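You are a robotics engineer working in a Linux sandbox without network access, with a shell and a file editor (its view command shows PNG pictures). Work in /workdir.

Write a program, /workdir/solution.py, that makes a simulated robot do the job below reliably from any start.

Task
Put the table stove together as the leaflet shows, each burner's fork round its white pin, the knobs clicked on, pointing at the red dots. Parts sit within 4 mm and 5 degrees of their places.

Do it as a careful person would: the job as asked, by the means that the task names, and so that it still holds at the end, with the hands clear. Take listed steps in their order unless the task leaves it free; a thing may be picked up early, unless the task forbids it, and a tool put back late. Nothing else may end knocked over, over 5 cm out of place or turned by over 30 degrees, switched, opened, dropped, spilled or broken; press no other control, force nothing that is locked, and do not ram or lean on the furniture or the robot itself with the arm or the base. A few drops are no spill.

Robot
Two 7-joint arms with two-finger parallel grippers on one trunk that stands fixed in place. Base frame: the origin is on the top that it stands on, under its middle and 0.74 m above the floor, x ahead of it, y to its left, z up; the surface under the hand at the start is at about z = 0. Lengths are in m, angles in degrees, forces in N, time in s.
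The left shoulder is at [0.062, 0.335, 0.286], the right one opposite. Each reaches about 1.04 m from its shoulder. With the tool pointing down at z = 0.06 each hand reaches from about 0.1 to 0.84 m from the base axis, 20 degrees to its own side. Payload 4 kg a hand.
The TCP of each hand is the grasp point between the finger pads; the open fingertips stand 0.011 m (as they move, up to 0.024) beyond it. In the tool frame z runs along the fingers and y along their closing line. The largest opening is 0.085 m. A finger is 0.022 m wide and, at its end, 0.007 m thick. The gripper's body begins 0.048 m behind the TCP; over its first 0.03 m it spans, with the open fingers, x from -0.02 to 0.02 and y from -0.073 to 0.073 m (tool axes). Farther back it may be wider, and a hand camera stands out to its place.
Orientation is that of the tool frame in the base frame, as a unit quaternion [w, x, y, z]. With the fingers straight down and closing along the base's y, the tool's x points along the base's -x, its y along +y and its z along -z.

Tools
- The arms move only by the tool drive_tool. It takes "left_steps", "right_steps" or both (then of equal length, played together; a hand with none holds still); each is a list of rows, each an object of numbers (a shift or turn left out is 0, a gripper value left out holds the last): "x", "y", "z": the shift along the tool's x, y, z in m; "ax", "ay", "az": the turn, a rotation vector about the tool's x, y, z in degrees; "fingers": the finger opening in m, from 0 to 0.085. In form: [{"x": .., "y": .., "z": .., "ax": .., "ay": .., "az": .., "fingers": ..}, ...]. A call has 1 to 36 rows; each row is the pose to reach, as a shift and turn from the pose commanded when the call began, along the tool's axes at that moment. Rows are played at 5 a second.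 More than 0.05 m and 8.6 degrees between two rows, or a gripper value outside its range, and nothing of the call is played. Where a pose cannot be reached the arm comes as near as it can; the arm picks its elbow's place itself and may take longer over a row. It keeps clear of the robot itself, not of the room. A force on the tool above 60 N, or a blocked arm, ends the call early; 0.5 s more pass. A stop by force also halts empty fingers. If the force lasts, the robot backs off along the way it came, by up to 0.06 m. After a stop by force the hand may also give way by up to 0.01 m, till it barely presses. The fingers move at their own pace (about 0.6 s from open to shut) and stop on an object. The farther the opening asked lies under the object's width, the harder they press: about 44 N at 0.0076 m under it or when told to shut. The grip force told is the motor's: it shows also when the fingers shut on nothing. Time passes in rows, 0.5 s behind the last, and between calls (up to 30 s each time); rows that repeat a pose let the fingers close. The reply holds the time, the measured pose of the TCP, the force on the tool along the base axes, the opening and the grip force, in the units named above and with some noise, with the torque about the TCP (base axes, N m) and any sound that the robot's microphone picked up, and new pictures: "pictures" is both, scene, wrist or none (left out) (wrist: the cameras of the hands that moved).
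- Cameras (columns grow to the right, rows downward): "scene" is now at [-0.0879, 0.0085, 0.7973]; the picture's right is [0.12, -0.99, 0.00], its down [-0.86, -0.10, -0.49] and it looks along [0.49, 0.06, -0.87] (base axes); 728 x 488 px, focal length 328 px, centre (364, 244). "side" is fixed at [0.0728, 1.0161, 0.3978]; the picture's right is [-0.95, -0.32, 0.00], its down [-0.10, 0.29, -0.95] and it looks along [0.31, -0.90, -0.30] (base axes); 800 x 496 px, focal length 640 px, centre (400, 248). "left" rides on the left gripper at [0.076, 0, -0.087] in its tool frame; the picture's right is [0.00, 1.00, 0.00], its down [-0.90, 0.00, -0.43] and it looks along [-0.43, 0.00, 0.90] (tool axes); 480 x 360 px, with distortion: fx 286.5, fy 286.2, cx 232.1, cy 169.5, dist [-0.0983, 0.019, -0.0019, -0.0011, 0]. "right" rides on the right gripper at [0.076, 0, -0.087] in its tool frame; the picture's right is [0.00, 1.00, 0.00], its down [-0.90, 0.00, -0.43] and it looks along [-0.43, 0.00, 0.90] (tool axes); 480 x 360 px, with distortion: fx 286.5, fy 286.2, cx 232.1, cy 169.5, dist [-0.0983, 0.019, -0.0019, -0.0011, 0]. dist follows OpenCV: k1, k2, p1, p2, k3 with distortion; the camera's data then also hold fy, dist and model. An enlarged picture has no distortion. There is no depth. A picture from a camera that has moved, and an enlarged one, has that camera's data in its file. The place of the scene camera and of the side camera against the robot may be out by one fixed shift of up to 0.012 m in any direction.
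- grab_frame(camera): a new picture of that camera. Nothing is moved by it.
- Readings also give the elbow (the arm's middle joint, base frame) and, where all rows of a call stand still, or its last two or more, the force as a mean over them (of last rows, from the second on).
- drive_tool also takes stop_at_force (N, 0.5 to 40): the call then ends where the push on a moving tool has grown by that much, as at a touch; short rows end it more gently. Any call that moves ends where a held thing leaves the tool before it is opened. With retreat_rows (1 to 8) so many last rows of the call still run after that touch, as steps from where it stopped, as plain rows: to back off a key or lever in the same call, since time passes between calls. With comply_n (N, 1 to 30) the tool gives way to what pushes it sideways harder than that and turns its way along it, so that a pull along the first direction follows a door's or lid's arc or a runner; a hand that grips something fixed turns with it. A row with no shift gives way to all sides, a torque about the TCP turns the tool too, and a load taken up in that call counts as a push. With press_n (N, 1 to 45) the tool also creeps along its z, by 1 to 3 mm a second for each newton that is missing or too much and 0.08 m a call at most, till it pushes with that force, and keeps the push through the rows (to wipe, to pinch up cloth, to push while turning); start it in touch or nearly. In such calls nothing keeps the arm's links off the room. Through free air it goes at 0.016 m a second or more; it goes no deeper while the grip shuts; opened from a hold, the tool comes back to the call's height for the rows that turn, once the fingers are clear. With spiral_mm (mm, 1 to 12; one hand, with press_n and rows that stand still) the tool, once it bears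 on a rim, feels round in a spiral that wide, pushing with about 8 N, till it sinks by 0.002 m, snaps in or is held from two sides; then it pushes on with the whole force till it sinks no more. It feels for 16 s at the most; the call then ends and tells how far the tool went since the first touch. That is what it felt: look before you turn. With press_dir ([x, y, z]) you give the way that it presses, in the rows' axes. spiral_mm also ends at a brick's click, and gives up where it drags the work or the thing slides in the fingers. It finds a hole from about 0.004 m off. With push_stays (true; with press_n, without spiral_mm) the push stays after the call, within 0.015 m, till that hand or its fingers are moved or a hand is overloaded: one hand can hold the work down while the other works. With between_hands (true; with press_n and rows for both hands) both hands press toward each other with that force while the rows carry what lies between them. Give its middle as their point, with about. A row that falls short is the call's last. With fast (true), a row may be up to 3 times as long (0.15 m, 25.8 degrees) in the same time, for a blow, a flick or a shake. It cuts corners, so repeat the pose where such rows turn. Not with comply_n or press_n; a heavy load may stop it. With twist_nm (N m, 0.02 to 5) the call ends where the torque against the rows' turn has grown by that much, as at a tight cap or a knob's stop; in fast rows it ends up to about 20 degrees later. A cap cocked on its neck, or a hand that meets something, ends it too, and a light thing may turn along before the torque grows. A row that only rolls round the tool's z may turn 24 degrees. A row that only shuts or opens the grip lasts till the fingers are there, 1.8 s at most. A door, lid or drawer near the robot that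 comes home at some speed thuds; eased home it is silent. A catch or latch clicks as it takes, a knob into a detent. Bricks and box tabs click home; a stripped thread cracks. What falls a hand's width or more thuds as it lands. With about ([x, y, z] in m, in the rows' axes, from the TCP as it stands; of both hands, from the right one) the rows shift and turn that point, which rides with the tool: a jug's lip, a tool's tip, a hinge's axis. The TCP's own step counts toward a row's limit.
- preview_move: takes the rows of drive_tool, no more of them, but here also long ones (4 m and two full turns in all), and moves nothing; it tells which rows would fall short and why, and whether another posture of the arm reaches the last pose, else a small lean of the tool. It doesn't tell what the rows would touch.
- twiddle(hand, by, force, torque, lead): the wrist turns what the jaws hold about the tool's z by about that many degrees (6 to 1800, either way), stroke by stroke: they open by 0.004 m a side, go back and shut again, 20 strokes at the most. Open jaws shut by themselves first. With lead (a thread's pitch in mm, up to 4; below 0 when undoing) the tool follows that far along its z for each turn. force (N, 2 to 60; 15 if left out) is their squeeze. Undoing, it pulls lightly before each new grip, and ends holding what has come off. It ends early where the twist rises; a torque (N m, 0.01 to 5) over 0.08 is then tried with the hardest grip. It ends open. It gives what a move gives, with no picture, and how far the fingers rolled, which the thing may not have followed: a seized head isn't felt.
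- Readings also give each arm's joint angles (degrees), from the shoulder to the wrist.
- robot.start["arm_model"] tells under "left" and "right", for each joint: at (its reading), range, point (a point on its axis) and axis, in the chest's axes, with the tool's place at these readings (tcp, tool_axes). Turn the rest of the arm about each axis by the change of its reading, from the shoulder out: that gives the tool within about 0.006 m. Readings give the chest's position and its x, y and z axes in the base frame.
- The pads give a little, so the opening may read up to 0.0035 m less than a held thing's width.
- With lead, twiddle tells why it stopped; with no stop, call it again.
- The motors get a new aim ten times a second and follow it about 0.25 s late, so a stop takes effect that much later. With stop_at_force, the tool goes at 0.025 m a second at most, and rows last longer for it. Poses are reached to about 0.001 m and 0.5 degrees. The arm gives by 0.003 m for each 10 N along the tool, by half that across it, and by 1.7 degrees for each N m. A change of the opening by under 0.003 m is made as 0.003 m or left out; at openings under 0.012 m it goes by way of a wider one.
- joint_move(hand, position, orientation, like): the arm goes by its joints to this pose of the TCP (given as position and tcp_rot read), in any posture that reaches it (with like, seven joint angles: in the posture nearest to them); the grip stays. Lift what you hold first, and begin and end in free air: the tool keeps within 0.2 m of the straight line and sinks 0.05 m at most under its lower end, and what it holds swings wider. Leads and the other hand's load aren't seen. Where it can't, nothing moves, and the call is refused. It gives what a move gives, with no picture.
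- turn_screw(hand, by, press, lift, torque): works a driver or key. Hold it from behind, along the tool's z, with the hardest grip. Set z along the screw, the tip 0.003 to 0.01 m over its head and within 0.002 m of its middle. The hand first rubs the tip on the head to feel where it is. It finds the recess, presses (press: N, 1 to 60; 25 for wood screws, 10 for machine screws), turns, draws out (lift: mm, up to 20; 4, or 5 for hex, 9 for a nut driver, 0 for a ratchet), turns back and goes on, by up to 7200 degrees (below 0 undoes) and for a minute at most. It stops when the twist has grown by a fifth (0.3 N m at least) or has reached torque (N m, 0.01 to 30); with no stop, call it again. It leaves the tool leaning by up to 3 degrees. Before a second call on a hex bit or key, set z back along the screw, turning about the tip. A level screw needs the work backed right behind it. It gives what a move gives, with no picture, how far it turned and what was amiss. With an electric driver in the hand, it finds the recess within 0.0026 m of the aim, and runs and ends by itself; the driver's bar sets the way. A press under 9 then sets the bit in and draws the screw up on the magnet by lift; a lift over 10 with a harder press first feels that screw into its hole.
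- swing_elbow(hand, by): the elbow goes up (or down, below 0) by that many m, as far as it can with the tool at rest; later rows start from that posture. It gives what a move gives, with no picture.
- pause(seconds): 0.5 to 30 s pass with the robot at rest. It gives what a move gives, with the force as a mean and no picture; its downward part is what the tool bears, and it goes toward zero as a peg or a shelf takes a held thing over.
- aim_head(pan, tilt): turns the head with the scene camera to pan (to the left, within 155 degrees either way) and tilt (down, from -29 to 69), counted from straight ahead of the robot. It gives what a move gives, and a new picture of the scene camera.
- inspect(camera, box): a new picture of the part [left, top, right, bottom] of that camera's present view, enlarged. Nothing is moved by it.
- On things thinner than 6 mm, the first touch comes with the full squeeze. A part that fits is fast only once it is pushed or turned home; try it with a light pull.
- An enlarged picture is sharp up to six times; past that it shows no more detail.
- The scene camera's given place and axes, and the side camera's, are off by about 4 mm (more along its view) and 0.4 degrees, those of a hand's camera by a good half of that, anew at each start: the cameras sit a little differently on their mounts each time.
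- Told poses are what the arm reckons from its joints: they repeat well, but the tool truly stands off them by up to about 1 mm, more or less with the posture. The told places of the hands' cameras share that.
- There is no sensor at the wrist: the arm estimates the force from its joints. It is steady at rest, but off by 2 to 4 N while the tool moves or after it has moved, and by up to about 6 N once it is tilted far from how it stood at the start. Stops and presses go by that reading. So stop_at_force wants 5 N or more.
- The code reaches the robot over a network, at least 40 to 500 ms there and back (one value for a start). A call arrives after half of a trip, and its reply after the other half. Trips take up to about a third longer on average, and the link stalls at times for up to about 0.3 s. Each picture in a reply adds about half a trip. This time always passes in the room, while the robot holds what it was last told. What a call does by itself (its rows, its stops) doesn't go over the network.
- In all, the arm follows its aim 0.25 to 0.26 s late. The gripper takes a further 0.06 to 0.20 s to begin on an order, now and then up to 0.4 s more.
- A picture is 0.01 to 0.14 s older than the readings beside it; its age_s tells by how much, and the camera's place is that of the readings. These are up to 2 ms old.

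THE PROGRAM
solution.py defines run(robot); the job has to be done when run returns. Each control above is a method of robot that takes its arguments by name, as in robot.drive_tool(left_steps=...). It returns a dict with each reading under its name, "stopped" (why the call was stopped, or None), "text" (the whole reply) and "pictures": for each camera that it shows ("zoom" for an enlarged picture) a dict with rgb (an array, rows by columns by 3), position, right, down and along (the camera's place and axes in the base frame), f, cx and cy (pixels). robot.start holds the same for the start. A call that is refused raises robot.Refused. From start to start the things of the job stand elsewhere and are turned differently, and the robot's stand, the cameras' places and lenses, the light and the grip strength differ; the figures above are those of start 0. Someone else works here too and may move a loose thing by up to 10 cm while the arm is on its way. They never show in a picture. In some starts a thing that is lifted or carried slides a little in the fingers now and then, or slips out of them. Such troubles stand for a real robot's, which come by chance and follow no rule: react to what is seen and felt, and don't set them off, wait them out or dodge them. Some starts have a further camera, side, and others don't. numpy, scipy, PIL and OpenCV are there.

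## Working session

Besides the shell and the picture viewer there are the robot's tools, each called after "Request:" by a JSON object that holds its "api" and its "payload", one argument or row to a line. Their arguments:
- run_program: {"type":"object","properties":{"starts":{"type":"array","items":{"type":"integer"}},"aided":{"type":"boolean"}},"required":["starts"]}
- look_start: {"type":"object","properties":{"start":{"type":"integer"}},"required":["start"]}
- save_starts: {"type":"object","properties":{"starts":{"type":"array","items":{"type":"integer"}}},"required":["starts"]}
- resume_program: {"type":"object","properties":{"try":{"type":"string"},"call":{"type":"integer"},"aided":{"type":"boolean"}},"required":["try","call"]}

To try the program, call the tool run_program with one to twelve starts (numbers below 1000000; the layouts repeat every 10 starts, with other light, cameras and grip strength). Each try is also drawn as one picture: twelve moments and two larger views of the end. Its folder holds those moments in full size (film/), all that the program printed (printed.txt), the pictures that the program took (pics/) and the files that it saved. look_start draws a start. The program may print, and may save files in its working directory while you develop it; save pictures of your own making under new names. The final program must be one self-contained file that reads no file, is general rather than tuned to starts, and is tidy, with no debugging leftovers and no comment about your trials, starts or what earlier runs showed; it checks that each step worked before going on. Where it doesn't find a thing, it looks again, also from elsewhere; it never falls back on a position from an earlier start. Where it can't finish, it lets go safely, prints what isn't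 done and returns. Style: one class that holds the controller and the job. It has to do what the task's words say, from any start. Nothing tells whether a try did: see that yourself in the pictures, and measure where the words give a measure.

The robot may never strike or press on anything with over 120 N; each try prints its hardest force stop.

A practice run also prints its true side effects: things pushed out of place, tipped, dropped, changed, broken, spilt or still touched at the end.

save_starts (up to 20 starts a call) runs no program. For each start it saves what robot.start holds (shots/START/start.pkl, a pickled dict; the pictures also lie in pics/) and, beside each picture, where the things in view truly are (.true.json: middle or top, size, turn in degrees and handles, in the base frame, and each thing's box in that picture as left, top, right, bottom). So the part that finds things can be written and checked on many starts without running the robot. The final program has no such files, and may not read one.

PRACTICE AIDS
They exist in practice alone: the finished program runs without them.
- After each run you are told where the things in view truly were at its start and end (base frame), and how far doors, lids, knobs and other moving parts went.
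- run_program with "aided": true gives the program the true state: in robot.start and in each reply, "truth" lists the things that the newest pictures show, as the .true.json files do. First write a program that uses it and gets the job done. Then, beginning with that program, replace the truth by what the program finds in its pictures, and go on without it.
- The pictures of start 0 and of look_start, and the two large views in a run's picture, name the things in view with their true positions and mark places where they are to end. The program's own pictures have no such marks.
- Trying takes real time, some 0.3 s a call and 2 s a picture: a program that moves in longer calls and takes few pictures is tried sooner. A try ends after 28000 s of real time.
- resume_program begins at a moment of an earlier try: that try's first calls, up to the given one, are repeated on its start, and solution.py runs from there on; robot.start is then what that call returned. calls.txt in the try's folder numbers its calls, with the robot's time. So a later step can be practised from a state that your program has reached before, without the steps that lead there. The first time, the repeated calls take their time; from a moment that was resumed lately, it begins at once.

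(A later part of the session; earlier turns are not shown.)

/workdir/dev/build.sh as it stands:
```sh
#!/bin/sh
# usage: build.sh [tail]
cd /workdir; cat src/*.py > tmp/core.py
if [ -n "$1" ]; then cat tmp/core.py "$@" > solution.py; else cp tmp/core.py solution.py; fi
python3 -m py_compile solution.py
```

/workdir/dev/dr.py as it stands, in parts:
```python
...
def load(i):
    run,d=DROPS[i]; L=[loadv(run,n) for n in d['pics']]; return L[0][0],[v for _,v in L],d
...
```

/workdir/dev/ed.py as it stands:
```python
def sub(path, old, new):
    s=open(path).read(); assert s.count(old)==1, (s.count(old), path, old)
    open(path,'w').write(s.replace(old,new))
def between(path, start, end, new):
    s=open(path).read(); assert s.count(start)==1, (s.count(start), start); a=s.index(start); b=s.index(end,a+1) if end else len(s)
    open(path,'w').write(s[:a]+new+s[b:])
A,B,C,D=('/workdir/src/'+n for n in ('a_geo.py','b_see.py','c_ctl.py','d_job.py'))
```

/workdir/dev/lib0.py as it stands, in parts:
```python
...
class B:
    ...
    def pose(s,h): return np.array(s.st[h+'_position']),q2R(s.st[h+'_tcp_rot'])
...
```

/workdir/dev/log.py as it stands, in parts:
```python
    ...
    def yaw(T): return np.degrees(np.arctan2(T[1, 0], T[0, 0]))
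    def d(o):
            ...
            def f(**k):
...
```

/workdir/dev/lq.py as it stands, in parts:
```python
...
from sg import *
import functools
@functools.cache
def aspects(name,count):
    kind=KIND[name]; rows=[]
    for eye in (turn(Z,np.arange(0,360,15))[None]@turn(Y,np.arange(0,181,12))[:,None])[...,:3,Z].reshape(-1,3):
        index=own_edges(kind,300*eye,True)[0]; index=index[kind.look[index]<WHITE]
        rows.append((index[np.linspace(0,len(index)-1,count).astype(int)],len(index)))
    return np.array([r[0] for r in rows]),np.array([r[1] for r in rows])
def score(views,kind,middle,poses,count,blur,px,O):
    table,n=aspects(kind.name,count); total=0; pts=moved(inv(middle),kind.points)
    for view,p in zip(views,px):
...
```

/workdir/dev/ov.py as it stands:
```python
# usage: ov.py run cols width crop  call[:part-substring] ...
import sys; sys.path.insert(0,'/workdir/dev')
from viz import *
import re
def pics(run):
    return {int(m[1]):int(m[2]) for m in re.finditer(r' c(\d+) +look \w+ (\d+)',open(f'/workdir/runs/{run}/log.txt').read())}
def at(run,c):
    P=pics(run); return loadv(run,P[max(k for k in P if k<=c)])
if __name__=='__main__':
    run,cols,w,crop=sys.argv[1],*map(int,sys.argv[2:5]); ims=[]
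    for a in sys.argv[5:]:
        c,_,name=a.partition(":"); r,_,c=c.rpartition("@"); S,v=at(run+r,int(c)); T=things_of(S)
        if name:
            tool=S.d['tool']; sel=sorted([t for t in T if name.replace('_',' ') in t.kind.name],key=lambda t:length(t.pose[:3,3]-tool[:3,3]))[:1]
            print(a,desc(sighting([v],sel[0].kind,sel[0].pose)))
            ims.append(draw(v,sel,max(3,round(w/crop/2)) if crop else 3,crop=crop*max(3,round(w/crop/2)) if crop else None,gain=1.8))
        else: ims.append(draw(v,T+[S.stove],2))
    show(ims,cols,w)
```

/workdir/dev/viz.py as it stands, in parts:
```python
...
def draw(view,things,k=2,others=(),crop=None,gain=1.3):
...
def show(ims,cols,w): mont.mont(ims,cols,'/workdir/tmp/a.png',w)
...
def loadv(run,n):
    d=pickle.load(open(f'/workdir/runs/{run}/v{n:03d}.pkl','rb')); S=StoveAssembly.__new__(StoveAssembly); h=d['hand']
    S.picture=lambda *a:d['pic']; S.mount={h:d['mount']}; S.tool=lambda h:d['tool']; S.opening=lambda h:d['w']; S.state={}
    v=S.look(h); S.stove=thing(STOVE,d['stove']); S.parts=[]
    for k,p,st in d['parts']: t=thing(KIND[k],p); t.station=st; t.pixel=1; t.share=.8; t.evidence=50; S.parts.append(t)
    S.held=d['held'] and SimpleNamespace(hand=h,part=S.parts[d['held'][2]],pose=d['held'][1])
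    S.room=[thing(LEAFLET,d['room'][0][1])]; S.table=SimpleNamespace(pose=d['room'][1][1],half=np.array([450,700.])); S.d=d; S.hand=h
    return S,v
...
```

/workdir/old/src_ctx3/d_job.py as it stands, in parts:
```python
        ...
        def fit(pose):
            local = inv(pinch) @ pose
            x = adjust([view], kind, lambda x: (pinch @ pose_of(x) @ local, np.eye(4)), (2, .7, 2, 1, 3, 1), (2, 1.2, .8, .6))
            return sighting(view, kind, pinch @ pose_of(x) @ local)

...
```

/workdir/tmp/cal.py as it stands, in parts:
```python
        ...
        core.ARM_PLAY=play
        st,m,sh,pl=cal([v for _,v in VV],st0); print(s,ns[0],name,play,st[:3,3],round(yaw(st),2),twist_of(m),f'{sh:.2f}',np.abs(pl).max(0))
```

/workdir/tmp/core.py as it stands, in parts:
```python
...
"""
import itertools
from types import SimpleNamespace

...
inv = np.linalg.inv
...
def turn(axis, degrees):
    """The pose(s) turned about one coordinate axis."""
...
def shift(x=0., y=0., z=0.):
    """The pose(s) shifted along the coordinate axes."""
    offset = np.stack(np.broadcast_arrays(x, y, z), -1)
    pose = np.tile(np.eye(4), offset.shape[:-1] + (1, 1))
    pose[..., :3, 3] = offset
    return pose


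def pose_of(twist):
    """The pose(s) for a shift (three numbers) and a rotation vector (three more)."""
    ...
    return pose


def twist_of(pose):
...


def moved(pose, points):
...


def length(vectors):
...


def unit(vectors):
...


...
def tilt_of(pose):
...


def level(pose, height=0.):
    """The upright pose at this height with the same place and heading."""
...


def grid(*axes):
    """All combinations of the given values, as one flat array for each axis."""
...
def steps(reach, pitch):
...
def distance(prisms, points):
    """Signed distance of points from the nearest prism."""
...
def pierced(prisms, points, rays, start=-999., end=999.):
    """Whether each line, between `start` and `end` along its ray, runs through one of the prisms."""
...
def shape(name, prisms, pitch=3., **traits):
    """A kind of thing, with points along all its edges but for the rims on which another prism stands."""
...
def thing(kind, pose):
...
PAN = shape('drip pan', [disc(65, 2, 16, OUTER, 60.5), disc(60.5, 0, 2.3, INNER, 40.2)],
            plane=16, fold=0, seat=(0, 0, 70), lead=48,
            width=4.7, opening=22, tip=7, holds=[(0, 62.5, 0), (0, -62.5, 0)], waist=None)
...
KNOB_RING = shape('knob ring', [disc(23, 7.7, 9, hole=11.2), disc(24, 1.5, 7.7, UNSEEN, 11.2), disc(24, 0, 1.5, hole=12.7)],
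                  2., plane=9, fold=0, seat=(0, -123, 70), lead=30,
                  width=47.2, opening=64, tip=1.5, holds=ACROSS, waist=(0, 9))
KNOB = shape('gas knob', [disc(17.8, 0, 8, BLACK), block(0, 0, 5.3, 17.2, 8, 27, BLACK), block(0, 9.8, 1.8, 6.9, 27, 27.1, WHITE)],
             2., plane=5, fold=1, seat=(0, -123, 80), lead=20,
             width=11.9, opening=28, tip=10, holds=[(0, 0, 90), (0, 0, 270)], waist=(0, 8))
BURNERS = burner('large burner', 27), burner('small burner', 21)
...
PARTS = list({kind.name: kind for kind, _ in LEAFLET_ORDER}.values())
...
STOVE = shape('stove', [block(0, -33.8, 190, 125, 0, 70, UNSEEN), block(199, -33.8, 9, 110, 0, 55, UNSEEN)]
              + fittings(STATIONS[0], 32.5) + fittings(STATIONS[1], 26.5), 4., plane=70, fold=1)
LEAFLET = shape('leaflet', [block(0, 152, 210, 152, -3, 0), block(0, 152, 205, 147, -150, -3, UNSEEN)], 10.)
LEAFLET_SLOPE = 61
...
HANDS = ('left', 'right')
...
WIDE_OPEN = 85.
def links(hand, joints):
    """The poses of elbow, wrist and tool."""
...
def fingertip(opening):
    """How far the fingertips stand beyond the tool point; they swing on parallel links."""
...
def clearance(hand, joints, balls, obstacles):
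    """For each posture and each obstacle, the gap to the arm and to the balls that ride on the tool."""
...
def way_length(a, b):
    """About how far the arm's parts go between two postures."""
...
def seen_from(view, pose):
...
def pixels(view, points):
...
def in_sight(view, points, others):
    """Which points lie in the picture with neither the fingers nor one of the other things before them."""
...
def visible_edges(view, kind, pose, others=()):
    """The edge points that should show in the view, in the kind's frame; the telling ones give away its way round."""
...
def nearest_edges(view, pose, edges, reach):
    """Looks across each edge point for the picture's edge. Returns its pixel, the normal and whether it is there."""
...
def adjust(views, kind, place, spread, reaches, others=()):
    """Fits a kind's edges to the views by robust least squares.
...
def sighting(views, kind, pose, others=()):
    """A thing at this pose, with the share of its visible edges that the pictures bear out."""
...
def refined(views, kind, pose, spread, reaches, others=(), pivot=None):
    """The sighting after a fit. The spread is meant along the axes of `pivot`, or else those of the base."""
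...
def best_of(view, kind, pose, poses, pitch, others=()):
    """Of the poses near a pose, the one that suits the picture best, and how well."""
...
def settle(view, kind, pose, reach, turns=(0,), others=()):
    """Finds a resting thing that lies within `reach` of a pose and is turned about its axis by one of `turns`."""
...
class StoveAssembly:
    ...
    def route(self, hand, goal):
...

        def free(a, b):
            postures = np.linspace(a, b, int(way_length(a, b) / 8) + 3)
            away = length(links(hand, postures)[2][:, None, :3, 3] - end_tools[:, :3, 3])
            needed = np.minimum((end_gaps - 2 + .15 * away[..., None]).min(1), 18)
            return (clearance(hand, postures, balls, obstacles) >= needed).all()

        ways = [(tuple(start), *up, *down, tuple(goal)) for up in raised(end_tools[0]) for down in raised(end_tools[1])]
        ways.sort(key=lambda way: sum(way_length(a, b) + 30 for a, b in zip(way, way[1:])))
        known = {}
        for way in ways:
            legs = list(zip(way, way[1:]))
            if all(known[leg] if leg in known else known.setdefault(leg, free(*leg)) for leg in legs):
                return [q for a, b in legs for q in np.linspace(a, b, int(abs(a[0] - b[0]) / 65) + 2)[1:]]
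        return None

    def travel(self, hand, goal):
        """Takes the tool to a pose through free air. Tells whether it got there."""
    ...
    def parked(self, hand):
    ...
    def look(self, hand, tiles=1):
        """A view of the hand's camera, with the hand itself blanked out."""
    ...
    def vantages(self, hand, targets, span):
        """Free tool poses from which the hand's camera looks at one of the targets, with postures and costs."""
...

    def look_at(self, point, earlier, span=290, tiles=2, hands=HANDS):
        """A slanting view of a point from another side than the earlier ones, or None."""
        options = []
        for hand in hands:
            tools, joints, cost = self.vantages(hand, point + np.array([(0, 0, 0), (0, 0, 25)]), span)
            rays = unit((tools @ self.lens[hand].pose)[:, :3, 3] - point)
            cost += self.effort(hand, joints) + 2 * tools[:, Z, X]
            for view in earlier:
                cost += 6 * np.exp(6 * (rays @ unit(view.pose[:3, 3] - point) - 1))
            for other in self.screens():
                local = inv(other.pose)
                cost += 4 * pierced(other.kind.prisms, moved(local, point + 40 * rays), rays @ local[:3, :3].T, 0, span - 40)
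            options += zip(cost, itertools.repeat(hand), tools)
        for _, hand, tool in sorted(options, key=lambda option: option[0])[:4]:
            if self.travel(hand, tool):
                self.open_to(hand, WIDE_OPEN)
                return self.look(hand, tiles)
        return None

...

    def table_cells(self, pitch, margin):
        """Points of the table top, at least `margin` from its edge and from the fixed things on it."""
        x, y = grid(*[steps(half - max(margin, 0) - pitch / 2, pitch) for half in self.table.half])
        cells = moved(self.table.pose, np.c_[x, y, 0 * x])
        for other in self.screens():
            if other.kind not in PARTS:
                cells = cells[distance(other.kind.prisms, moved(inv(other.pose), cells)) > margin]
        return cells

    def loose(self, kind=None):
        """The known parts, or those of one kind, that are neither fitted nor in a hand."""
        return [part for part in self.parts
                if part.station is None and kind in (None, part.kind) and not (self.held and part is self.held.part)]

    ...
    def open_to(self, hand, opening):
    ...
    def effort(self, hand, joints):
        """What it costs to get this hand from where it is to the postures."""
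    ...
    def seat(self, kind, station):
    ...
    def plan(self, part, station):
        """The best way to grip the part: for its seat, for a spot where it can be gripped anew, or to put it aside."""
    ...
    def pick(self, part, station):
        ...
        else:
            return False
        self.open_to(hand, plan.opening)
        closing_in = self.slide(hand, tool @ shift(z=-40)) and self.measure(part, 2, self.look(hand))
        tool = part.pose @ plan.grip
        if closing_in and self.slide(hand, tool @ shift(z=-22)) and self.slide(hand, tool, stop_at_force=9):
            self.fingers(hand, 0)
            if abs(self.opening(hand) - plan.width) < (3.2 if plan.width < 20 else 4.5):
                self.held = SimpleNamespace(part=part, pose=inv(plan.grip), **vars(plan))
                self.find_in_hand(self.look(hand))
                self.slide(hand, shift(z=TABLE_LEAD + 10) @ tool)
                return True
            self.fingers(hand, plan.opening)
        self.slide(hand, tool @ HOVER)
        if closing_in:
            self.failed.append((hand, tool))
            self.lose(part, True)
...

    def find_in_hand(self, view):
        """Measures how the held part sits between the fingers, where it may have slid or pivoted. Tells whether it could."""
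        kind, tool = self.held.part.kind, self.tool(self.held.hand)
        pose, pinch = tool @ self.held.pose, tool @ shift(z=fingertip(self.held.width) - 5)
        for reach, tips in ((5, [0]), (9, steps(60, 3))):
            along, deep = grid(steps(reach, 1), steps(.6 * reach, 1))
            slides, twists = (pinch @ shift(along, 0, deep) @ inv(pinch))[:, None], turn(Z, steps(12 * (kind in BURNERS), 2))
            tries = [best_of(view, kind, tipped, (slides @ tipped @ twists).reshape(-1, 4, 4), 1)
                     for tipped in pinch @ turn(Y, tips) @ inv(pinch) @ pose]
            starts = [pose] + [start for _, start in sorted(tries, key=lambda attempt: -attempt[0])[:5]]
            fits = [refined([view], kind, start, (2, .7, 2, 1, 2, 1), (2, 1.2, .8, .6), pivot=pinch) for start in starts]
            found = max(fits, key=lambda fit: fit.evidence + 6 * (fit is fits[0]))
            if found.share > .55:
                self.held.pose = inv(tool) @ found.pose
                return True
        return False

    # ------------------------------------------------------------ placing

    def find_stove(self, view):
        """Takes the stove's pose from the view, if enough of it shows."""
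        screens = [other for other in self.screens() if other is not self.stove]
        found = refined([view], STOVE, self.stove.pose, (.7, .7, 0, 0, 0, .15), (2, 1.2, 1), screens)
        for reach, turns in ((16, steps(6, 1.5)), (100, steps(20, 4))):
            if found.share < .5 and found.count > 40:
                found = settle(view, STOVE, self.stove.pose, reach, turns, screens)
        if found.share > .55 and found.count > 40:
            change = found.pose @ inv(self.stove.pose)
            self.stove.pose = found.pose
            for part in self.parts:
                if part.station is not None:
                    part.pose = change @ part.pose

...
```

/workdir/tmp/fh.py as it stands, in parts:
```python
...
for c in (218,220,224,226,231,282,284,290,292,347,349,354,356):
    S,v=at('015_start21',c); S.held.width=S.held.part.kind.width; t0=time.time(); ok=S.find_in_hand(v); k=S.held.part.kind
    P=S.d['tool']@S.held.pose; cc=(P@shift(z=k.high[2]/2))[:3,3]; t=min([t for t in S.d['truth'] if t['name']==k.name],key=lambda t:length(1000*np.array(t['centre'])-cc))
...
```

View /workdir/tmp/a.png

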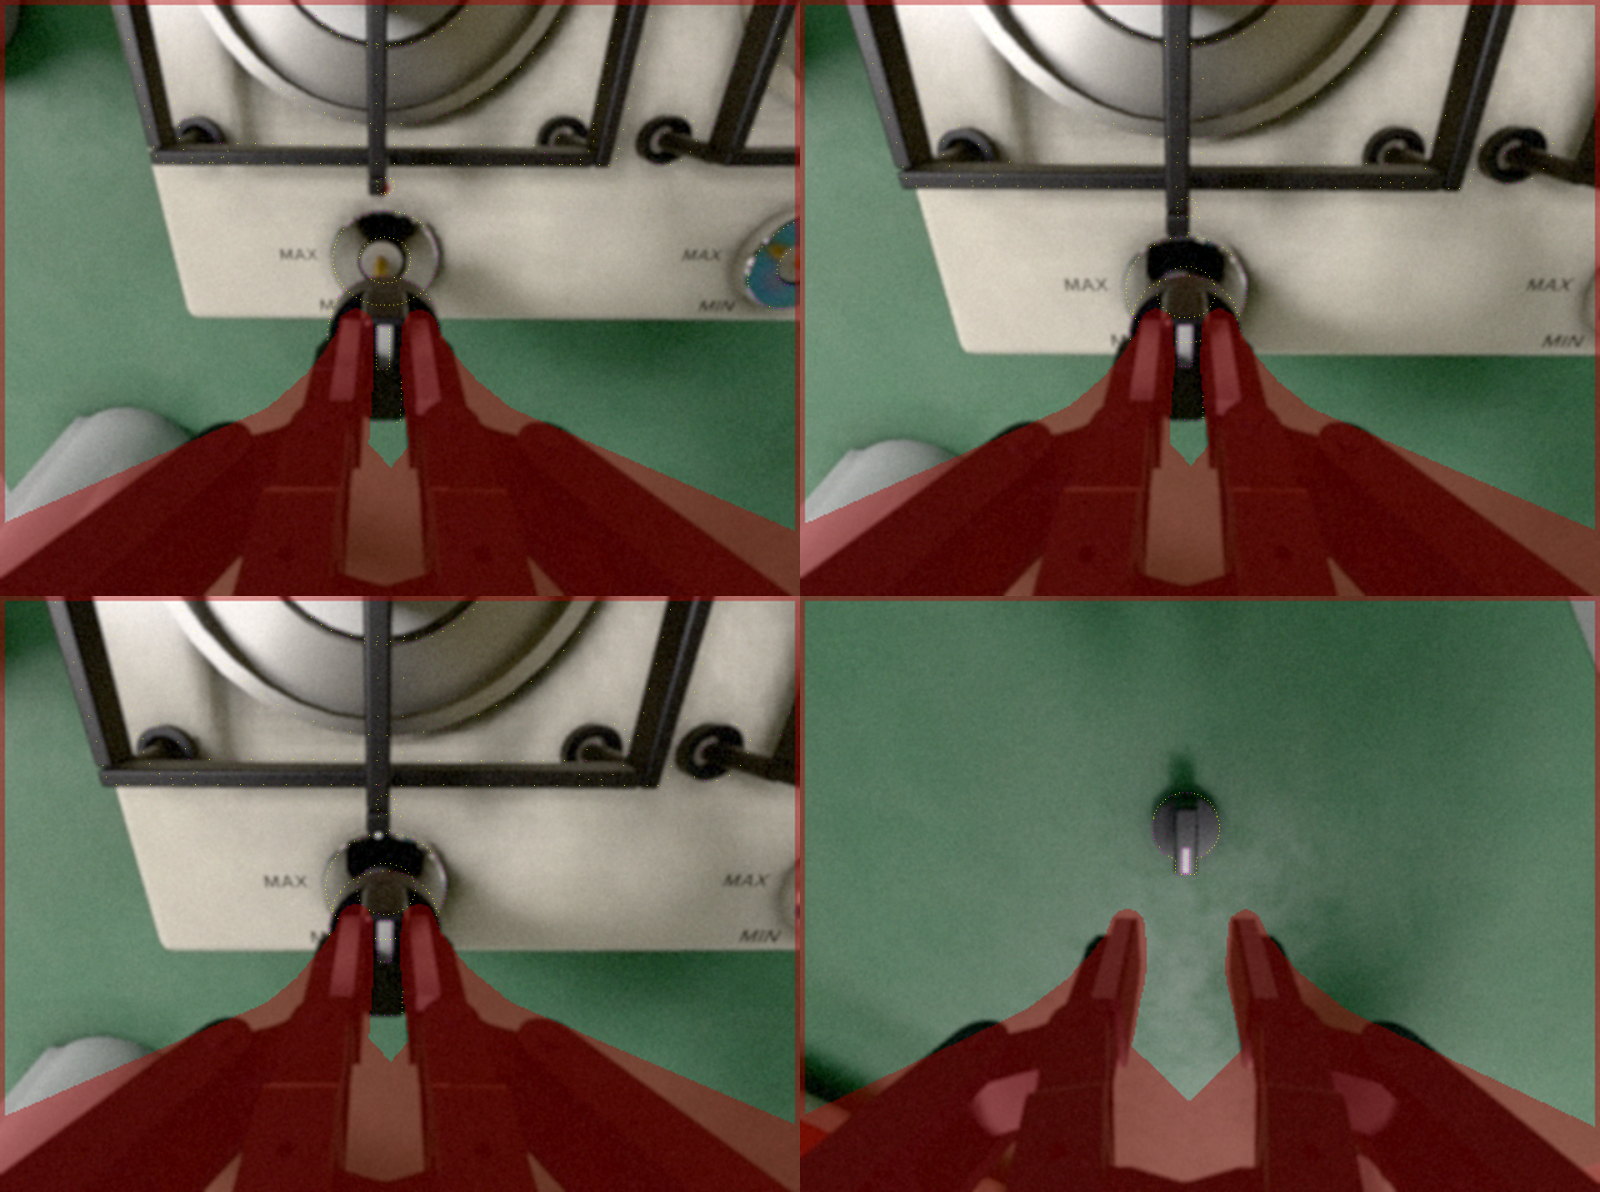

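```bash
cd /workdir; cat > tmp/top.py <<'EOF'
import sys; sys.path.insert(0,'/workdir/dev')
from ov import *
np.set_printoptions(precision=2)
# offsets of the four top edges from the model, per run, from the calibration views
for run in ('015_start20','015_start21','015_start23','015_start24','015_start25','017_start36','014_start12','013_start7','013_start8'):
  try:
    S9,_=loadv(run,9); out={k:[] for k in 'FBLR'}
    for n in (6,7,8):
        S,v=loadv(run,n); Sm=[loadv(run,k)[0] for k in range(9,14)]; m=[s.d['mount'] for s in Sm if s.hand=='right']
        if not m: continue
        v=seen_from(v,v.pose@inv(S.d['mount'])@m[0]); f=refined([v],STOVE,S9.stove.pose,(1,1,.5,.1,.1,.3),(2,1.2,1))
        for k,pts,way,nrm in (('F',[(x,-158.8,70) for x in range(-170,171,10)],(1,0,0),(0,-1,0)),('B',[(x,91.2,70) for x in range(-170,171,10)],(1,0,0),(0,1,0)),('L',[(-190,y,70) for y in range(-140,80,8)],(0,1,0),(-1,0,0)),('R',[(190,y,70) for y in range(-140,80,8)],(0,1,0),(1,0,0))):
            pts=np.array(pts,float); ok=in_sight(v,moved(f.pose,pts),[])
            if ok.sum()<6: continue
            pts=pts[ok]; e=SimpleNamespace(points=pts,ways=np.tile(way,(len(pts),1)).astype(float),brighter=np.zeros(len(pts)))
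            sp,nr,th=nearest_edges(v,f.pose,e,6); u=pixels(v,moved(f.pose,pts)); du=((pixels(v,moved(f.pose,pts+nrm))-u)*nr).sum(1)
            off=((sp-u)*nr).sum(1)/du; eye=(inv(f.pose)@v.pose)[:3,3]; ray=unit(eye-pts.mean(0))
            out[k].append(f'{np.median(off[th]) if th.any() else np.nan:.1f}({np.degrees(np.arctan2(ray@nrm,ray[2])):.0f},{th.mean():.1f})')
    print(run,' '.join(k+':'+','.join(o) for k,o in out.items()))
  except Exception as e: print(run,repr(e))
EOF
OMP_NUM_THREADS=1 python3 tmp/top.py 2>&1 | grep -v Warn
```

```text
015_start20 F:-1.7(-32,1.0),-2.5(-46,1.0),1.8(3,1.0) B:-2.8(-24,1.0),-1.4(11,1.0),-3.9(-49,1.0) L:-2.6(-41,1.0),-2.6(-43,1.0) R:-2.4(-52,1.0),-2.2(-23,1.0),-2.8(-36,1.0)
015_start21 F:0.4(-9,1.0),-1.6(-50,1.0),-0.6(-20,1.0) B:-4.7(-43,1.0),-3.6(17,1.0),-3.8(-36,1.0) L:-2.1(-27,1.0),-2.2(-40,1.0),-2.9(-50,1.0) R:-3.7(-50,1.0),-2.3(-26,1.0)
015_start23 F:0.5(-9,1.0),-1.1(-50,1.0),-0.5(-21,1.0) B:-4.7(-43,0.9),-3.5(17,1.0),-4.0(-36,1.0) L:-2.2(-28,1.0),-2.9(-39,1.0),-3.7(-50,1.0) R:-3.3(-49,1.0),-1.8(-28,1.0)
015_start24 F:-0.7(-23,1.0),-1.2(-47,1.0),1.4(1,1.0) B:-3.7(-33,1.0),-1.7(12,1.0),-4.2(-48,0.9) L:-1.2(-30,1.0),-2.4(-51,1.0) R:-3.7(-51,0.7),-3.0(-36,1.0),-1.8(-21,1.0)
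015_start25 F:-0.8(-37,1.0),1.5(7,1.0),-1.1(-53,1.0) B:-2.7(-18,1.0),-3.7(-44,1.0),-1.6(13,1.0) L:4.4(-52,0.9),-2.2(-28,1.0),-2.2(-30,1.0) R:-1.7(-37,1.0),-2.1(-47,1.0)
017_start36 F:-0.3(-41,1.0),0.0(-25,1.0),0.9(-5,1.0) B:-2.0(-7,1.0),-2.7(-21,1.0),-0.9(-45,1.0) L:-1.9(-51,1.0),-2.1(-49,1.0) R:-2.0(-15,1.0),-2.3(-52,1.0),-1.8(-26,1.0)
014_start12 F:-0.5(-30,1.0),0.1(-14,1.0),-1.9(-53,1.0) B:-3.2(-28,1.0),-3.4(-32,1.0),-1.9(12,1.0) L:0.5(-55,1.0),0.4(1,1.0),-3.8(-46,1.0) R:-1.9(-53,0.9),-1.6(-33,1.0)
013_start7 F:-0.7(-24,1.0),3.7(11,1.0),-0.7(-27,1.0) B:-2.7(-25,1.0),-3.2(-46,0.9),-2.8(-24,1.0) L:-2.9(-30,1.0),-2.5(-26,1.0) R:-1.7(-40,1.0),-2.5(-41,1.0)
013_start8 F:-0.5(-19,1.0),-2.0(-47,1.0),-1.1(-35,1.0) B:-3.8(-32,1.0),-3.5(13,1.0),-3.0(-22,1.0) L:-2.3(-30,1.0),-2.1(-26,1.0),-3.4(-52,1.0) R:-3.1(-41,0.9),-3.2(-40,1.0)
```

```bash
cd /workdir; cat > tmp/e2.py <<'EOF'
import sys; sys.path.insert(0,'dev')
from ed import *
sub(C,'''        def free(a, b):
            postures = np.linspace(a, b, int(way_length(a, b) / 8) + 3)
            away = length(links(hand, postures)[2][:, None, :3, 3] - end_tools[:, :3, 3])
            needed = np.minimum((end_gaps - 2 + .15 * away[..., None]).min(1), 18)
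            return (clearance(hand, postures, balls, obstacles) >= needed).all()
''','''        @functools.cache
        def margin(a, b):
            """The least gap on a leg. What is close by at the route's ends may be so near them, too."""
            postures = np.linspace(a, b, int(way_length(a, b) / 8) + 3)
            away = length(links(hand, postures)[2][:, None, :3, 3] - end_tools[:, :3, 3])
            excused = (np.minimum(end_gaps, .6 * end_gaps) - 2 + .15 * np.maximum(away - 60, 0)[..., None]).min(1)
            gaps = clearance(hand, postures, balls, obstacles)
            return gaps[gaps < excused].min(initial=np.inf)
''')
sub(C,'''        known = {}
        for way in ways:
            legs = list(zip(way, way[1:]))
            if all(known[leg] if leg in known else known.setdefault(leg, free(*leg)) for leg in legs):
''','''        for needed, way in itertools.product((18, 8), ways):
            legs = list(zip(way, way[1:]))
            if all(margin(*leg) > needed for leg in legs):
''')
sub(A,'import itertools\n','import functools\nimport itertools\n')
between(C,'    def look_at(','    def table_cells(','''    def look_from(self, options, tiles):
        """The view from the cheapest of these options (cost, hand, tool pose) that the arm gets to, or None."""
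        for _, hand, tool in sorted(options, key=lambda option: option[0])[:5]:
            if self.travel(hand, tool):
                self.open_to(hand, WIDE_OPEN)
                return self.look(hand, tiles)
        return None

    def look_at(self, point, earlier, span=290):
        """A slanting view of a point from another side than the earlier ones, or None."""
        options = []
        for hand in HANDS:
            tools, joints, cost = self.vantages(hand, point + np.array([(0, 0, 0), (0, 0, 25)]), span)
            rays = unit((tools @ self.lens[hand].pose)[:, :3, 3] - point)
            cost += self.effort(hand, joints) + 2 * tools[:, Z, X] + self.parked(hand)
            for view in earlier:
                cost += 6 * np.exp(6 * (rays @ unit(view.pose[:3, 3] - point) - 1))
            for other in self.screens():
                local = inv(other.pose)
                cost += 4 * pierced(other.kind.prisms, moved(local, point + 40 * rays), rays @ local[:3, :3].T, 0, span - 40)
            options += zip(cost, itertools.repeat(hand), tools)
        return self.look_from(options, 2)

    def look_round(self, point, earlier=()):
        """The earlier views and up to three more of a point."""
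        views = list(earlier)
        for _ in range(3):
            views += filter(None, [self.look_at(point, views)])
        return views

    def calibrate(self, hand):
        """Finds how the hand's camera truly sits, and where the stove is, from views all round the stove."""
        views, poses = [], []
        for roll, span, aside in ((-115, 250, -70), (-40, 340, 30), (40, 230, -60), (115, 270, 70),
                                  (0, 300, 0), (-140, 330, 0), (140, 330, 0), (-80, 300, 0)):
            tools, joints, cost = self.vantages(hand, moved(self.stove.pose, np.c_[aside + steps(30, 30), (-20, 0, -20), [70] * 3]), span)
            view = self.look_from(zip(cost + abs(joints[:, 6] - roll) / 20 + 2 * tools[:, Z, X], itertools.repeat(hand), tools), 1)
            if view is not None:
                found = settle(view, STOVE, self.stove.pose, 20, steps(2, 1))
                found = refined([view], STOVE, found.pose, (4, 4, 4, .5, .5, 1), (4, 2, 1.2, 1))
                if found.share > .55:
                    views.append(view)
                    poses.append(found.pose)
            if len(views) < 4:
                continue
            start = level(poses[0] @ pose_of(np.mean([twist_of(inv(poses[0]) @ pose) for pose in poses], 0)))
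            stove, mount, corrected = adjust(views, STOVE, lambda x: (start @ pose_of(x[:6]), pose_of(x[6:])),
                                             (4, 4, .3, 0, 0, 1, 3, 3, 4, .25, .25, .2), (6, 4, 2, 1.2, 1))
            if sighting(corrected, STOVE, stove).share > .55:
                self.stove.pose, self.mount[hand] = stove, self.mount[hand] @ mount
                return
        raise RuntimeError(f'the {hand} camera does not find the stove')

''')
between(C,'    def table_cells(','    def loose(','''    def table_cells(self, pitch, margin, stove_too=False):
        """Points of the table top, at least `margin` from its edge and from the fixed things on it."""
        x, y = grid(*[steps(half - margin - pitch / 2, pitch) for half in self.table.half])
        cells = moved(self.table.pose, np.c_[x, y, 0 * x])
        for other in self.screens():
            if other.kind not in PARTS and not (stove_too and other is self.stove):
                cells = cells[distance(other.kind.prisms, moved(inv(other.pose), cells)) > margin]
        return cells

''')
sub(A,"LEAFLET = shape(","""STOVE_WITH_RINGS = shape('stove', [*STOVE.prisms, *(prism + (x, KNOB_RING.seat[Y], 0, 0, 0, 0, 70, 70, 0)
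                                                    for x in STATIONS for prism in KNOB_RING.prisms)], 3., fold=1)
LEAFLET = shape(""")
between(D,'    def find_in_hand(','    # ------------------------------------------------------------ placing','''    def find_in_hand(self, view):
        """Measures how the held part sits between the fingers, where it may have slid or pivoted. Tells whether it could."""
        held, kind, tool = self.held, self.held.part.kind, self.tool(self.held.hand)
        pose, pinch = tool @ held.settled, tool @ shift(z=fingertip(held.width) - 5)
        for reach, pitch, tips in ((5, 1, [0]), (15, 1.5, steps(60, 3))):
            along, deep = grid(steps(reach, pitch), steps(.6 * reach, pitch))
            slides, twists = (pinch @ shift(along, 0, deep) @ inv(pinch))[:, None], turn(Z, steps(12 * (kind in BURNERS), 2))
            tries = [best_of(view, kind, tipped, (slides @ tipped @ twists).reshape(-1, 4, 4), pitch)
                     for tipped in pinch @ turn(Y, tips) @ inv(pinch) @ pose]
            starts = [pose] + [start for _, start in sorted(tries, key=lambda attempt: -attempt[0])[:6]]
            unmoved, *others = [refined([view], kind, start, (2, .7, .5 if start is pose else 2, 1, 2, 1), (2, 1.2, .8, .6), pivot=pinch)
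                                for start in starts]
            found = max(others, key=lambda fit: fit.evidence)
            if found.share < unmoved.share + .1:
                found = unmoved
            if found.share > .55:
                held.pose = inv(tool) @ found.pose
                held.settled = held.settled if found is unmoved else held.pose
                return True
        return False

''')
sub(D,"pose=inv(plan.grip), **vars(plan))","pose=inv(plan.grip), settled=inv(plan.grip), **vars(plan))")
between(D,'    def find_stove(','        if found.share > .55 and found.count > 40:','''    def find_stove(self, view):
        """Takes the stove's pose from the view, if enough of it shows. A knob is aimed by its ring, too."""
        kind = STOVE_WITH_RINGS if self.held.part.kind is KNOB else STOVE
        screens = [other for other in self.screens() if other is not self.stove]
        found = refined([view], kind, self.stove.pose, (1.2, 1.2, 0, 0, 0, .15), (3, 2, 1.2, 1), screens)
        for reach, turns in ((16, steps(6, 1.5)), (100, steps(20, 4))):
            if found.share < .4 and found.count > 40:
                found = settle(view, kind, self.stove.pose, reach, turns, screens)
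''')
EOF
python3 tmp/e2.py; dev/build.sh dev/log.py
cat > tmp/ih.py <<'EOF'
# replays the in-hand sequences of runs
import sys; sys.path.insert(0,'/workdir/dev')
from ov import *
import collections
R=collections.defaultdict(list); ST=collections.defaultdict(list)
for run in sys.argv[1:]:
    held=None
    for n in range(1,len(glob.glob(f'/workdir/runs/{run}/v*.pkl'))+1):
        d=pickle.load(open(f'/workdir/runs/{run}/v{n:03d}.pkl','rb'))
        if not d['held']: held=None; continue
        S,v=loadv(run,n); k=S.held.part.kind
        if held is None: held=(S.held.pose,S.held.pose); first=True
        old=S.held.pose; S.held.pose,S.held.settled=held; S.held.width=k.width; t0=time.time(); ok=S.find_in_hand(v); jump=S.held.settled is not held[1]; held=(S.held.pose,S.held.settled)
        T=[t for t in d['truth'] or [] if t['name']==k.name]
        if not T: continue
        def err(P):
            c=(d['tool']@P@shift(0,5.5*(k in BURNERS),k.high[2]/2))[:3,3]; t=min(T,key=lambda t:length(1000*np.array(t['centre'])-c)); e=c-1000*np.array(t['centre'])
            return turn(Z,-yaw(d['tool']))[:3,:3]@e,t['tilt']
        e,tt=err(S.held.pose); eo,_=err(old); sh=sighting([v],k,d['tool']@S.held.pose).share
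        if jump or not ok or abs(e).max()>2.2: print(run[-7:],n,k.name,ok,'jump' if jump else '',f'{sh:.2f}',e,'prev-old',eo,tt,f'{tilt_of(d["tool"]@S.held.pose):.0f} {time.time()-t0:.0f}s')
        if tt<4 and ok: R[k.name.replace('large ','').replace('small ','')].append(np.r_[e,sh*10])
for k,e in R.items(): print(k,len(e),np.mean(e,0),np.std(e,0),np.abs(e).max(0),np.min(e,0)[3])
EOF
OMP_NUM_THREADS=1 python3 tmp/ih.py 017_start20 017_start21 017_start36 017_start40 017_start44 2>&1 | tail -70
```

```text
start20 24 drip pan True jump 0.70 [-0.4 -0.1  1.4] prev-old [-0.3 -0.8  3.4] 2 2 0s
start20 34 drip pan False  0.07 [-7.5  2.1 10.8] prev-old [-7.4  2.  10.9] 20 0 1s
start20 35 drip pan False  0.14 [-7.   2.4 10.6] prev-old [-7.   2.3 10.8] 20 0 1s
start20 36 drip pan False  0.09 [-7.5  1.8 10.9] prev-old [-7.5  1.8 11. ] 20 0 1s
start20 37 drip pan False  0.13 [-7.7  1.7  8.7] prev-old [-7.6  1.7  8.9] 20 0 1s
start20 38 drip pan False  0.07 [-7.1  1.7  9.3] prev-old [-7.   1.7  9.5] 20 0 1s
start20 39 drip pan True jump 0.72 [-1.6  1.2  0.2] prev-old [-7.2  1.1  6.6] 20 20 1s
start21 22 drip pan True jump 0.74 [-0.5  0.4 -0.6] prev-old [-0.4  0.5  2.9] 2 1 0s
start36 23 drip pan False  0.13 [-1.6  0.   2.9] prev-old [-1.5 -0.2  3.3] 2 0 1s
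start36 30 drip pan True jump 0.60 [-0.5 -0.2 -0.1] prev-old [-0.2  0.4  3. ] 1 1 0s
start40 31 large burner True  0.85 [-2.2 -0.7 -0.4] prev-old [-1.3 -0.3 -0.7] 0 1 0s
start44 14 drip pan True jump 0.73 [-0.4 -0.5 -0.2] prev-old [-0.1 -0.4  3.2] 2 2 0s
drip pan 34 [-0.7  0.   0.5  7.9] [0.5 0.6 0.6 1. ] [1.7 1.7 1.4 9.7] 6.0
burner 26 [-0.4 -0.2  0.1  8.2] [0.7 0.7 0.4 0.7] [2.2 1.5 0.9 9.5] 6.810344827586206
flame ring 25 [-0.3 -0.1 -0.1  8.6] [0.7 0.6 0.3 0.8] [1.8 1.2 0.7 9.9] 6.981132075471698
burner cap 26 [-0.9 -0.1 -0.2  8.7] [0.5 0.7 0.3 0.7] [1.7 1.3 0.9 9.7] 7.317073170731707
pan support 24 [-0.1 -0.1  0.6  9.4] [0.5 0.4 0.3 0.3] [1.1 1.2 1.2 9.9] 8.922155688622755
knob ring 45 [-0.6 -0.1 -0.1  8.6] [0.6 0.7 0.5 0.6] [2.2 1.6 1.4 9.3] 6.989247311827958
gas knob 30 [-0.5  0.3 -0.1  8.4] [0.6 0.7 0.3 1. ] [ 1.8  1.4  0.6 10. ] 6.4935064935064934
```

```bash
cd /workdir; cat > tmp/ih2.py <<'EOF'
import sys; sys.path.insert(0,'/workdir/dev')
from ov import *
ims=[]
for run,n in (('017_start20',33),('017_start20',34),('017_start20',37),('017_start20',39),('017_start36',23),('017_start36',24)):
    S,v=loadv(run,n); k=S.held.part.kind; S.held.settled=S.held.pose; S.held.width=k.width; P0=S.held.pose; ok=S.find_in_hand(v)
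    pinch=shift(z=fingertip(k.width)-5); print(n,ok,twist_of(inv(pinch)@S.held.pose@inv(P0)@pinch),S.d['w'],[ (t['tilt'],t['centre']) for t in S.d['truth'] if t['name']==k.name])
    ims.append(draw(v,[thing(k,S.d['tool']@S.held.pose)],3))
show(ims,3,640)
EOF
OMP_NUM_THREADS=1 python3 tmp/ih2.py
```

```text
33 True [ 0.2  0.  -0.1  0.4  0.2  0.1] 4.3 [(0, [0.152, 0.356, 0.008]), (0, [0.224, 0.023, 0.078])]
34 False [-0. -0.  0.  0. -0. -0.] 3.5 [(20, [0.413, 0.05, 0.145]), (0, [0.224, 0.023, 0.078])]
37 False [-0. -0.  0.  0. -0. -0.] 3.2 [(20, [0.105, 0.201, 0.109]), (0, [0.224, 0.023, 0.078])]
39 True [ 3.2 -0.4  4.8 -2.1 19.5  0.7] 3.2 [(20, [0.036, 0.164, 0.111]), (0, [0.224, 0.023, 0.078])]
23 False [ 0. -0.  0.  0. -0. -0.] 3.2 [(2, [0.357, -0.177, 0.153]), (0, [0.249, -0.572, 0.008])]
24 True [-0.3 -0.2 -0.3 -0.1 -0.1 -0.1] 3.2 [(1, [0.356, -0.178, 0.126]), (0, [0.249, -0.572, 0.008])]
```

View /workdir/tmp/a.png

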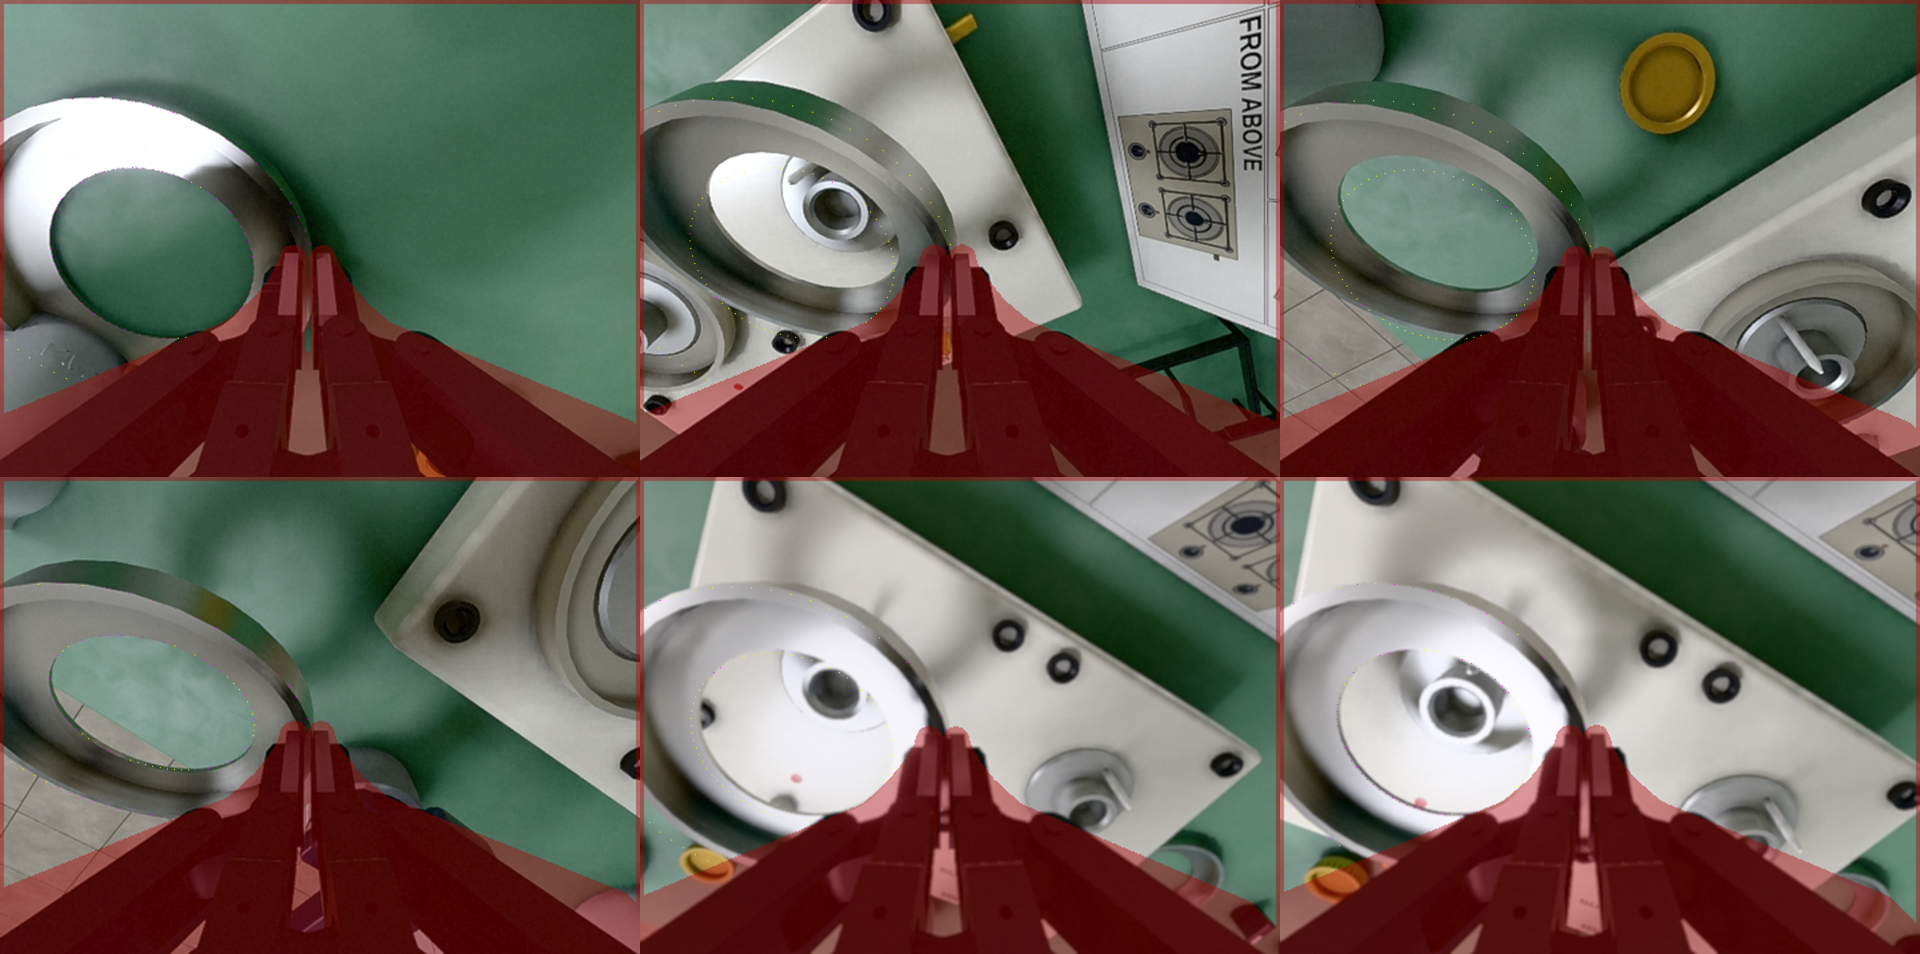

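```bash
cd /workdir; cat > tmp/e3.py <<'EOF'
import sys; sys.path.insert(0,'dev')
from ed import *
sub(D,'''            tries = [best_of(view, kind, tipped, (slides @ tipped @ twists).reshape(-1, 4, 4), pitch)
                     for tipped in pinch @ turn(Y, tips) @ inv(pinch) @ pose]
''','''            tip, sag = grid(tips, steps(3 * (kind is PAN), 1.5))
            tries = [best_of(view, kind, tipped, (slides @ tipped @ twists).reshape(-1, 4, 4), pitch)
                     for tipped in pinch @ turn(Y, tip) @ turn(X, sag) @ inv(pinch) @ pose]
''')
sub(D,"((5, 1, [0]), (15, 1.5, steps(60, 3)))","((5, 1, [0]), (15, 1.5, steps(60, 2.5)))")
sub(D,"(2, .7, .5 if start is pose else 2, 1, 2, 1), (2, 1.2, .8, .6)","(2, .7, .5 if start is pose else 2, 1.5, 2, 1), (3, 2, 1.2, .8, .6)")
EOF
python3 tmp/e3.py; dev/build.sh dev/log.py; OMP_NUM_THREADS=1 python3 tmp/ih.py 017_start20 017_start21 017_start36 017_start40 017_start44 015_start21 015_start23 2>&1 | tail -70
```

```text
start20 24 drip pan True jump 0.71 [-0.3  0.   1.8] prev-old [-0.3 -0.8  3.4] 2 2 0s
start20 34 drip pan False  0.09 [-7.5  2.1 10.8] prev-old [-7.4  2.  10.9] 20 0 3s
start20 35 drip pan False  0.12 [-7.   2.4 10.6] prev-old [-7.   2.3 10.8] 20 0 2s
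start20 36 drip pan False  0.09 [-7.5  1.8 10.9] prev-old [-7.5  1.8 11. ] 20 0 3s
start20 37 drip pan True jump 0.71 [-0.9  1.6 -0.5] prev-old [-7.6  1.7  8.9] 20 20 2s
start20 39 drip pan True jump 0.71 [-1.3  0.3  2.2] prev-old [-7.2  1.1  6.6] 20 20 3s
start36 23 drip pan False  0.13 [-1.6  0.   2.9] prev-old [-1.5 -0.2  3.3] 2 0 2s
start40 31 large burner True  0.85 [-2.2 -0.7 -0.4] prev-old [-1.3 -0.3 -0.7] 0 1 0s
start40 49 small flame ring True jump 0.91 [-0.6 -1.2  0.2] prev-old [-0.5 -0.1 -0.9] 0 0 0s
start44 14 drip pan True jump 0.80 [-0.3 -0.6 -0.2] prev-old [-0.1 -0.4  3.2] 2 3 0s
start21 65 pan support True jump 0.92 [-0.4 -0.9  0.1] prev-old [-7.3 -1.  -9.3] 13 13 1s
start21 67 pan support True jump 0.93 [0.4 0.6 0. ] prev-old [-14.3  -0.5 -13.8] 22 22 1s
start21 70 pan support True jump 0.86 [-0.1 -1.1 -0.2] prev-old [-4.5 -1.7  5.4] 1 2 1s
start21 85 knob ring True jump 0.96 [-1.6 -1.  -1. ] prev-old [ 0.3 -0.4  0.4] 38 38 1s
start21 88 knob ring True jump 0.81 [-1.5 -0.2 -2.1] prev-old [-0.7 -0.6 -0.8] 20 19 1s
start21 89 knob ring True jump 0.89 [-0.  -0.1  0.3] prev-old [-0.8 -0.2 -1.5] 5 5 1s
start21 102 knob ring True jump 0.72 [-3.4  0.1 -2. ] prev-old [-0.2 -0.8  0.9] 35 34 1s
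start21 103 knob ring True  0.71 [-2.4  0.3 -1.1] prev-old [-0.1 -0.6  1.7] 35 34 0s
start21 110 knob ring True  0.69 [-2.3  0.1 -0.9] prev-old [-2.  -0.4 -1.5] 1 0 0s
start21 111 knob ring True  0.72 [-2.3  0.4 -1. ] prev-old [-1.6 -0.2 -0.5] 0 1 0s
drip pan 47 [-0.5 -0.1  0.5  7.9] [0.6 0.6 0.5 0.9] [1.7 1.7 1.8 9.7] 6.415094339622641
burner 38 [-0.2 -0.2  0.1  8.4] [0.7 0.7 0.4 0.7] [2.2 1.6 0.9 9.5] 6.810344827586206
flame ring 37 [-0.  -0.1 -0.1  8.6] [0.8 0.6 0.4 0.8] [ 1.8  1.4  1.1 10. ] 6.981132075471698
burner cap 38 [-0.9 -0.2 -0.2  8.8] [0.5 0.7 0.3 0.7] [ 1.9  1.3  0.9 10. ] 7.317073170731707
pan support 36 [-0.1 -0.2  0.5  9.4] [0.5 0.4 0.3 0.3] [1.1 1.2 1.2 9.9] 8.424242424242424
knob ring 72 [-0.7 -0.2 -0.2  8.4] [0.7 0.6 0.5 0.7] [2.3 1.6 1.4 9.4] 6.888888888888889
gas knob 46 [-0.4  0.1 -0.2  8.5] [0.7 0.7 0.4 0.9] [ 1.8  1.6  1.1 10. ] 6.447368421052632
```

```bash
cd /workdir; cat > tmp/ih3.py <<'EOF'
import sys; sys.path.insert(0,'/workdir/dev')
from ov import *
for run,n in (('017_start20',34),('017_start20',35),('017_start20',38),('017_start36',23)):
    S,v=loadv(run,n); kind=S.held.part.kind; tool=S.d['tool']; pose=tool@S.held.pose; pinch=tool@shift(z=fingertip(kind.width)-5)
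    G=pinch@pose_of((3.2,-.4,4.8,-2.1,19.5,.7) if '20' in run[-2:] else (0,0,0,-2,0,0))@inv(pinch)@pose
    f=refined([v],kind,G,(2,.7,2,1.5,2,1),(3,2,1.2,.8,.6),pivot=pinch); print(n,f.share,f.count,twist_of(inv(pinch)@f.pose@inv(pose)@pinch), 'score',best_of(v,kind,f.pose,f.pose[None],1.5)[0])
    reach,pitch=15,1.5; along, deep = grid(steps(reach, pitch), steps(.6 * reach, pitch)); slides=pinch @ shift(along, 0, deep) @ inv(pinch)
    tip,sag=grid(steps(60,2.5),steps(3,1.5))
    tries=[(*best_of(v,kind,t,slides@t,pitch),len(visible_edges(v,kind,t).points)) for t in pinch@turn(Y,tip)@turn(X,sag)@inv(pinch)@pose]
    for s,p,c in sorted(tries,key=lambda t:-t[0])[:4]: print('   ',round(s,1),c,twist_of(inv(pinch)@p@inv(pose)@pinch))
EOF
OMP_NUM_THREADS=1 python3 tmp/ih3.py
```

```text
34 0.3523809523809524 105 [ 4.6  0.1  5.5 -0.9 18.9  1.1] score -12.800170949852387
    -4.9 20 [-6.  -0.   9.  -2.7 60.   1.6]
    -5.7 88 [ 4.5 -0.   6.   3.   0.   0. ]
    -6.7 85 [ 3.  -0.   9.   3.  -2.5  0.1]
    -6.8 91 [ 4.5 -0.   4.5  1.5  0.  -0. ]
35 0.2980769230769231 104 [ 4.6 -1.2  3.6 -2.3 18.6  1.1] score -12.97148354141109
    -2.1 143 [-9.  -0.   9.  -1.5 35.   0.5]
    -2.6 131 [-6.  -0.   1.5 -2.9 37.5  1. ]
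    -3.4 145 [-6.  -0.   1.5 -2.9 35.   0.9]
    -3.8 131 [-9.  -0.   6.  -1.4 37.5  0.5]
38 0.7850467289719626 107 [ 3.3 -0.1  3.2 -5.7 19.   0.9] score 20.262239882889357
    10.2 167 [ 3.  -0.   9.  -3.  20.   0.5]
    0.9 165 [ 1.5 -0.   9.  -3.  22.5  0.6]
    -5.3 40 [-10.5  -0.   -9.    2.7  57.5  -1.5]
    -5.7 164 [-1.5 -0.   9.  -3.  25.   0.7]
23 0.6021505376344086 93 [ 0.6 -0.1 -1.2 -3.5 -0.4  0.2] score 6.794910125980209
    2.5 94 [ 1.5  0.  -1.5 -3.  -0.   0. ]
    0.7 92 [-0.   0.   1.5 -1.5 -0.   0. ]
    -1.6 88 [-0.   0.   4.5  0.   0.   0. ]
    -1.8 100 [ 1.5  0.  -1.5 -3.   2.5  0.1]
```

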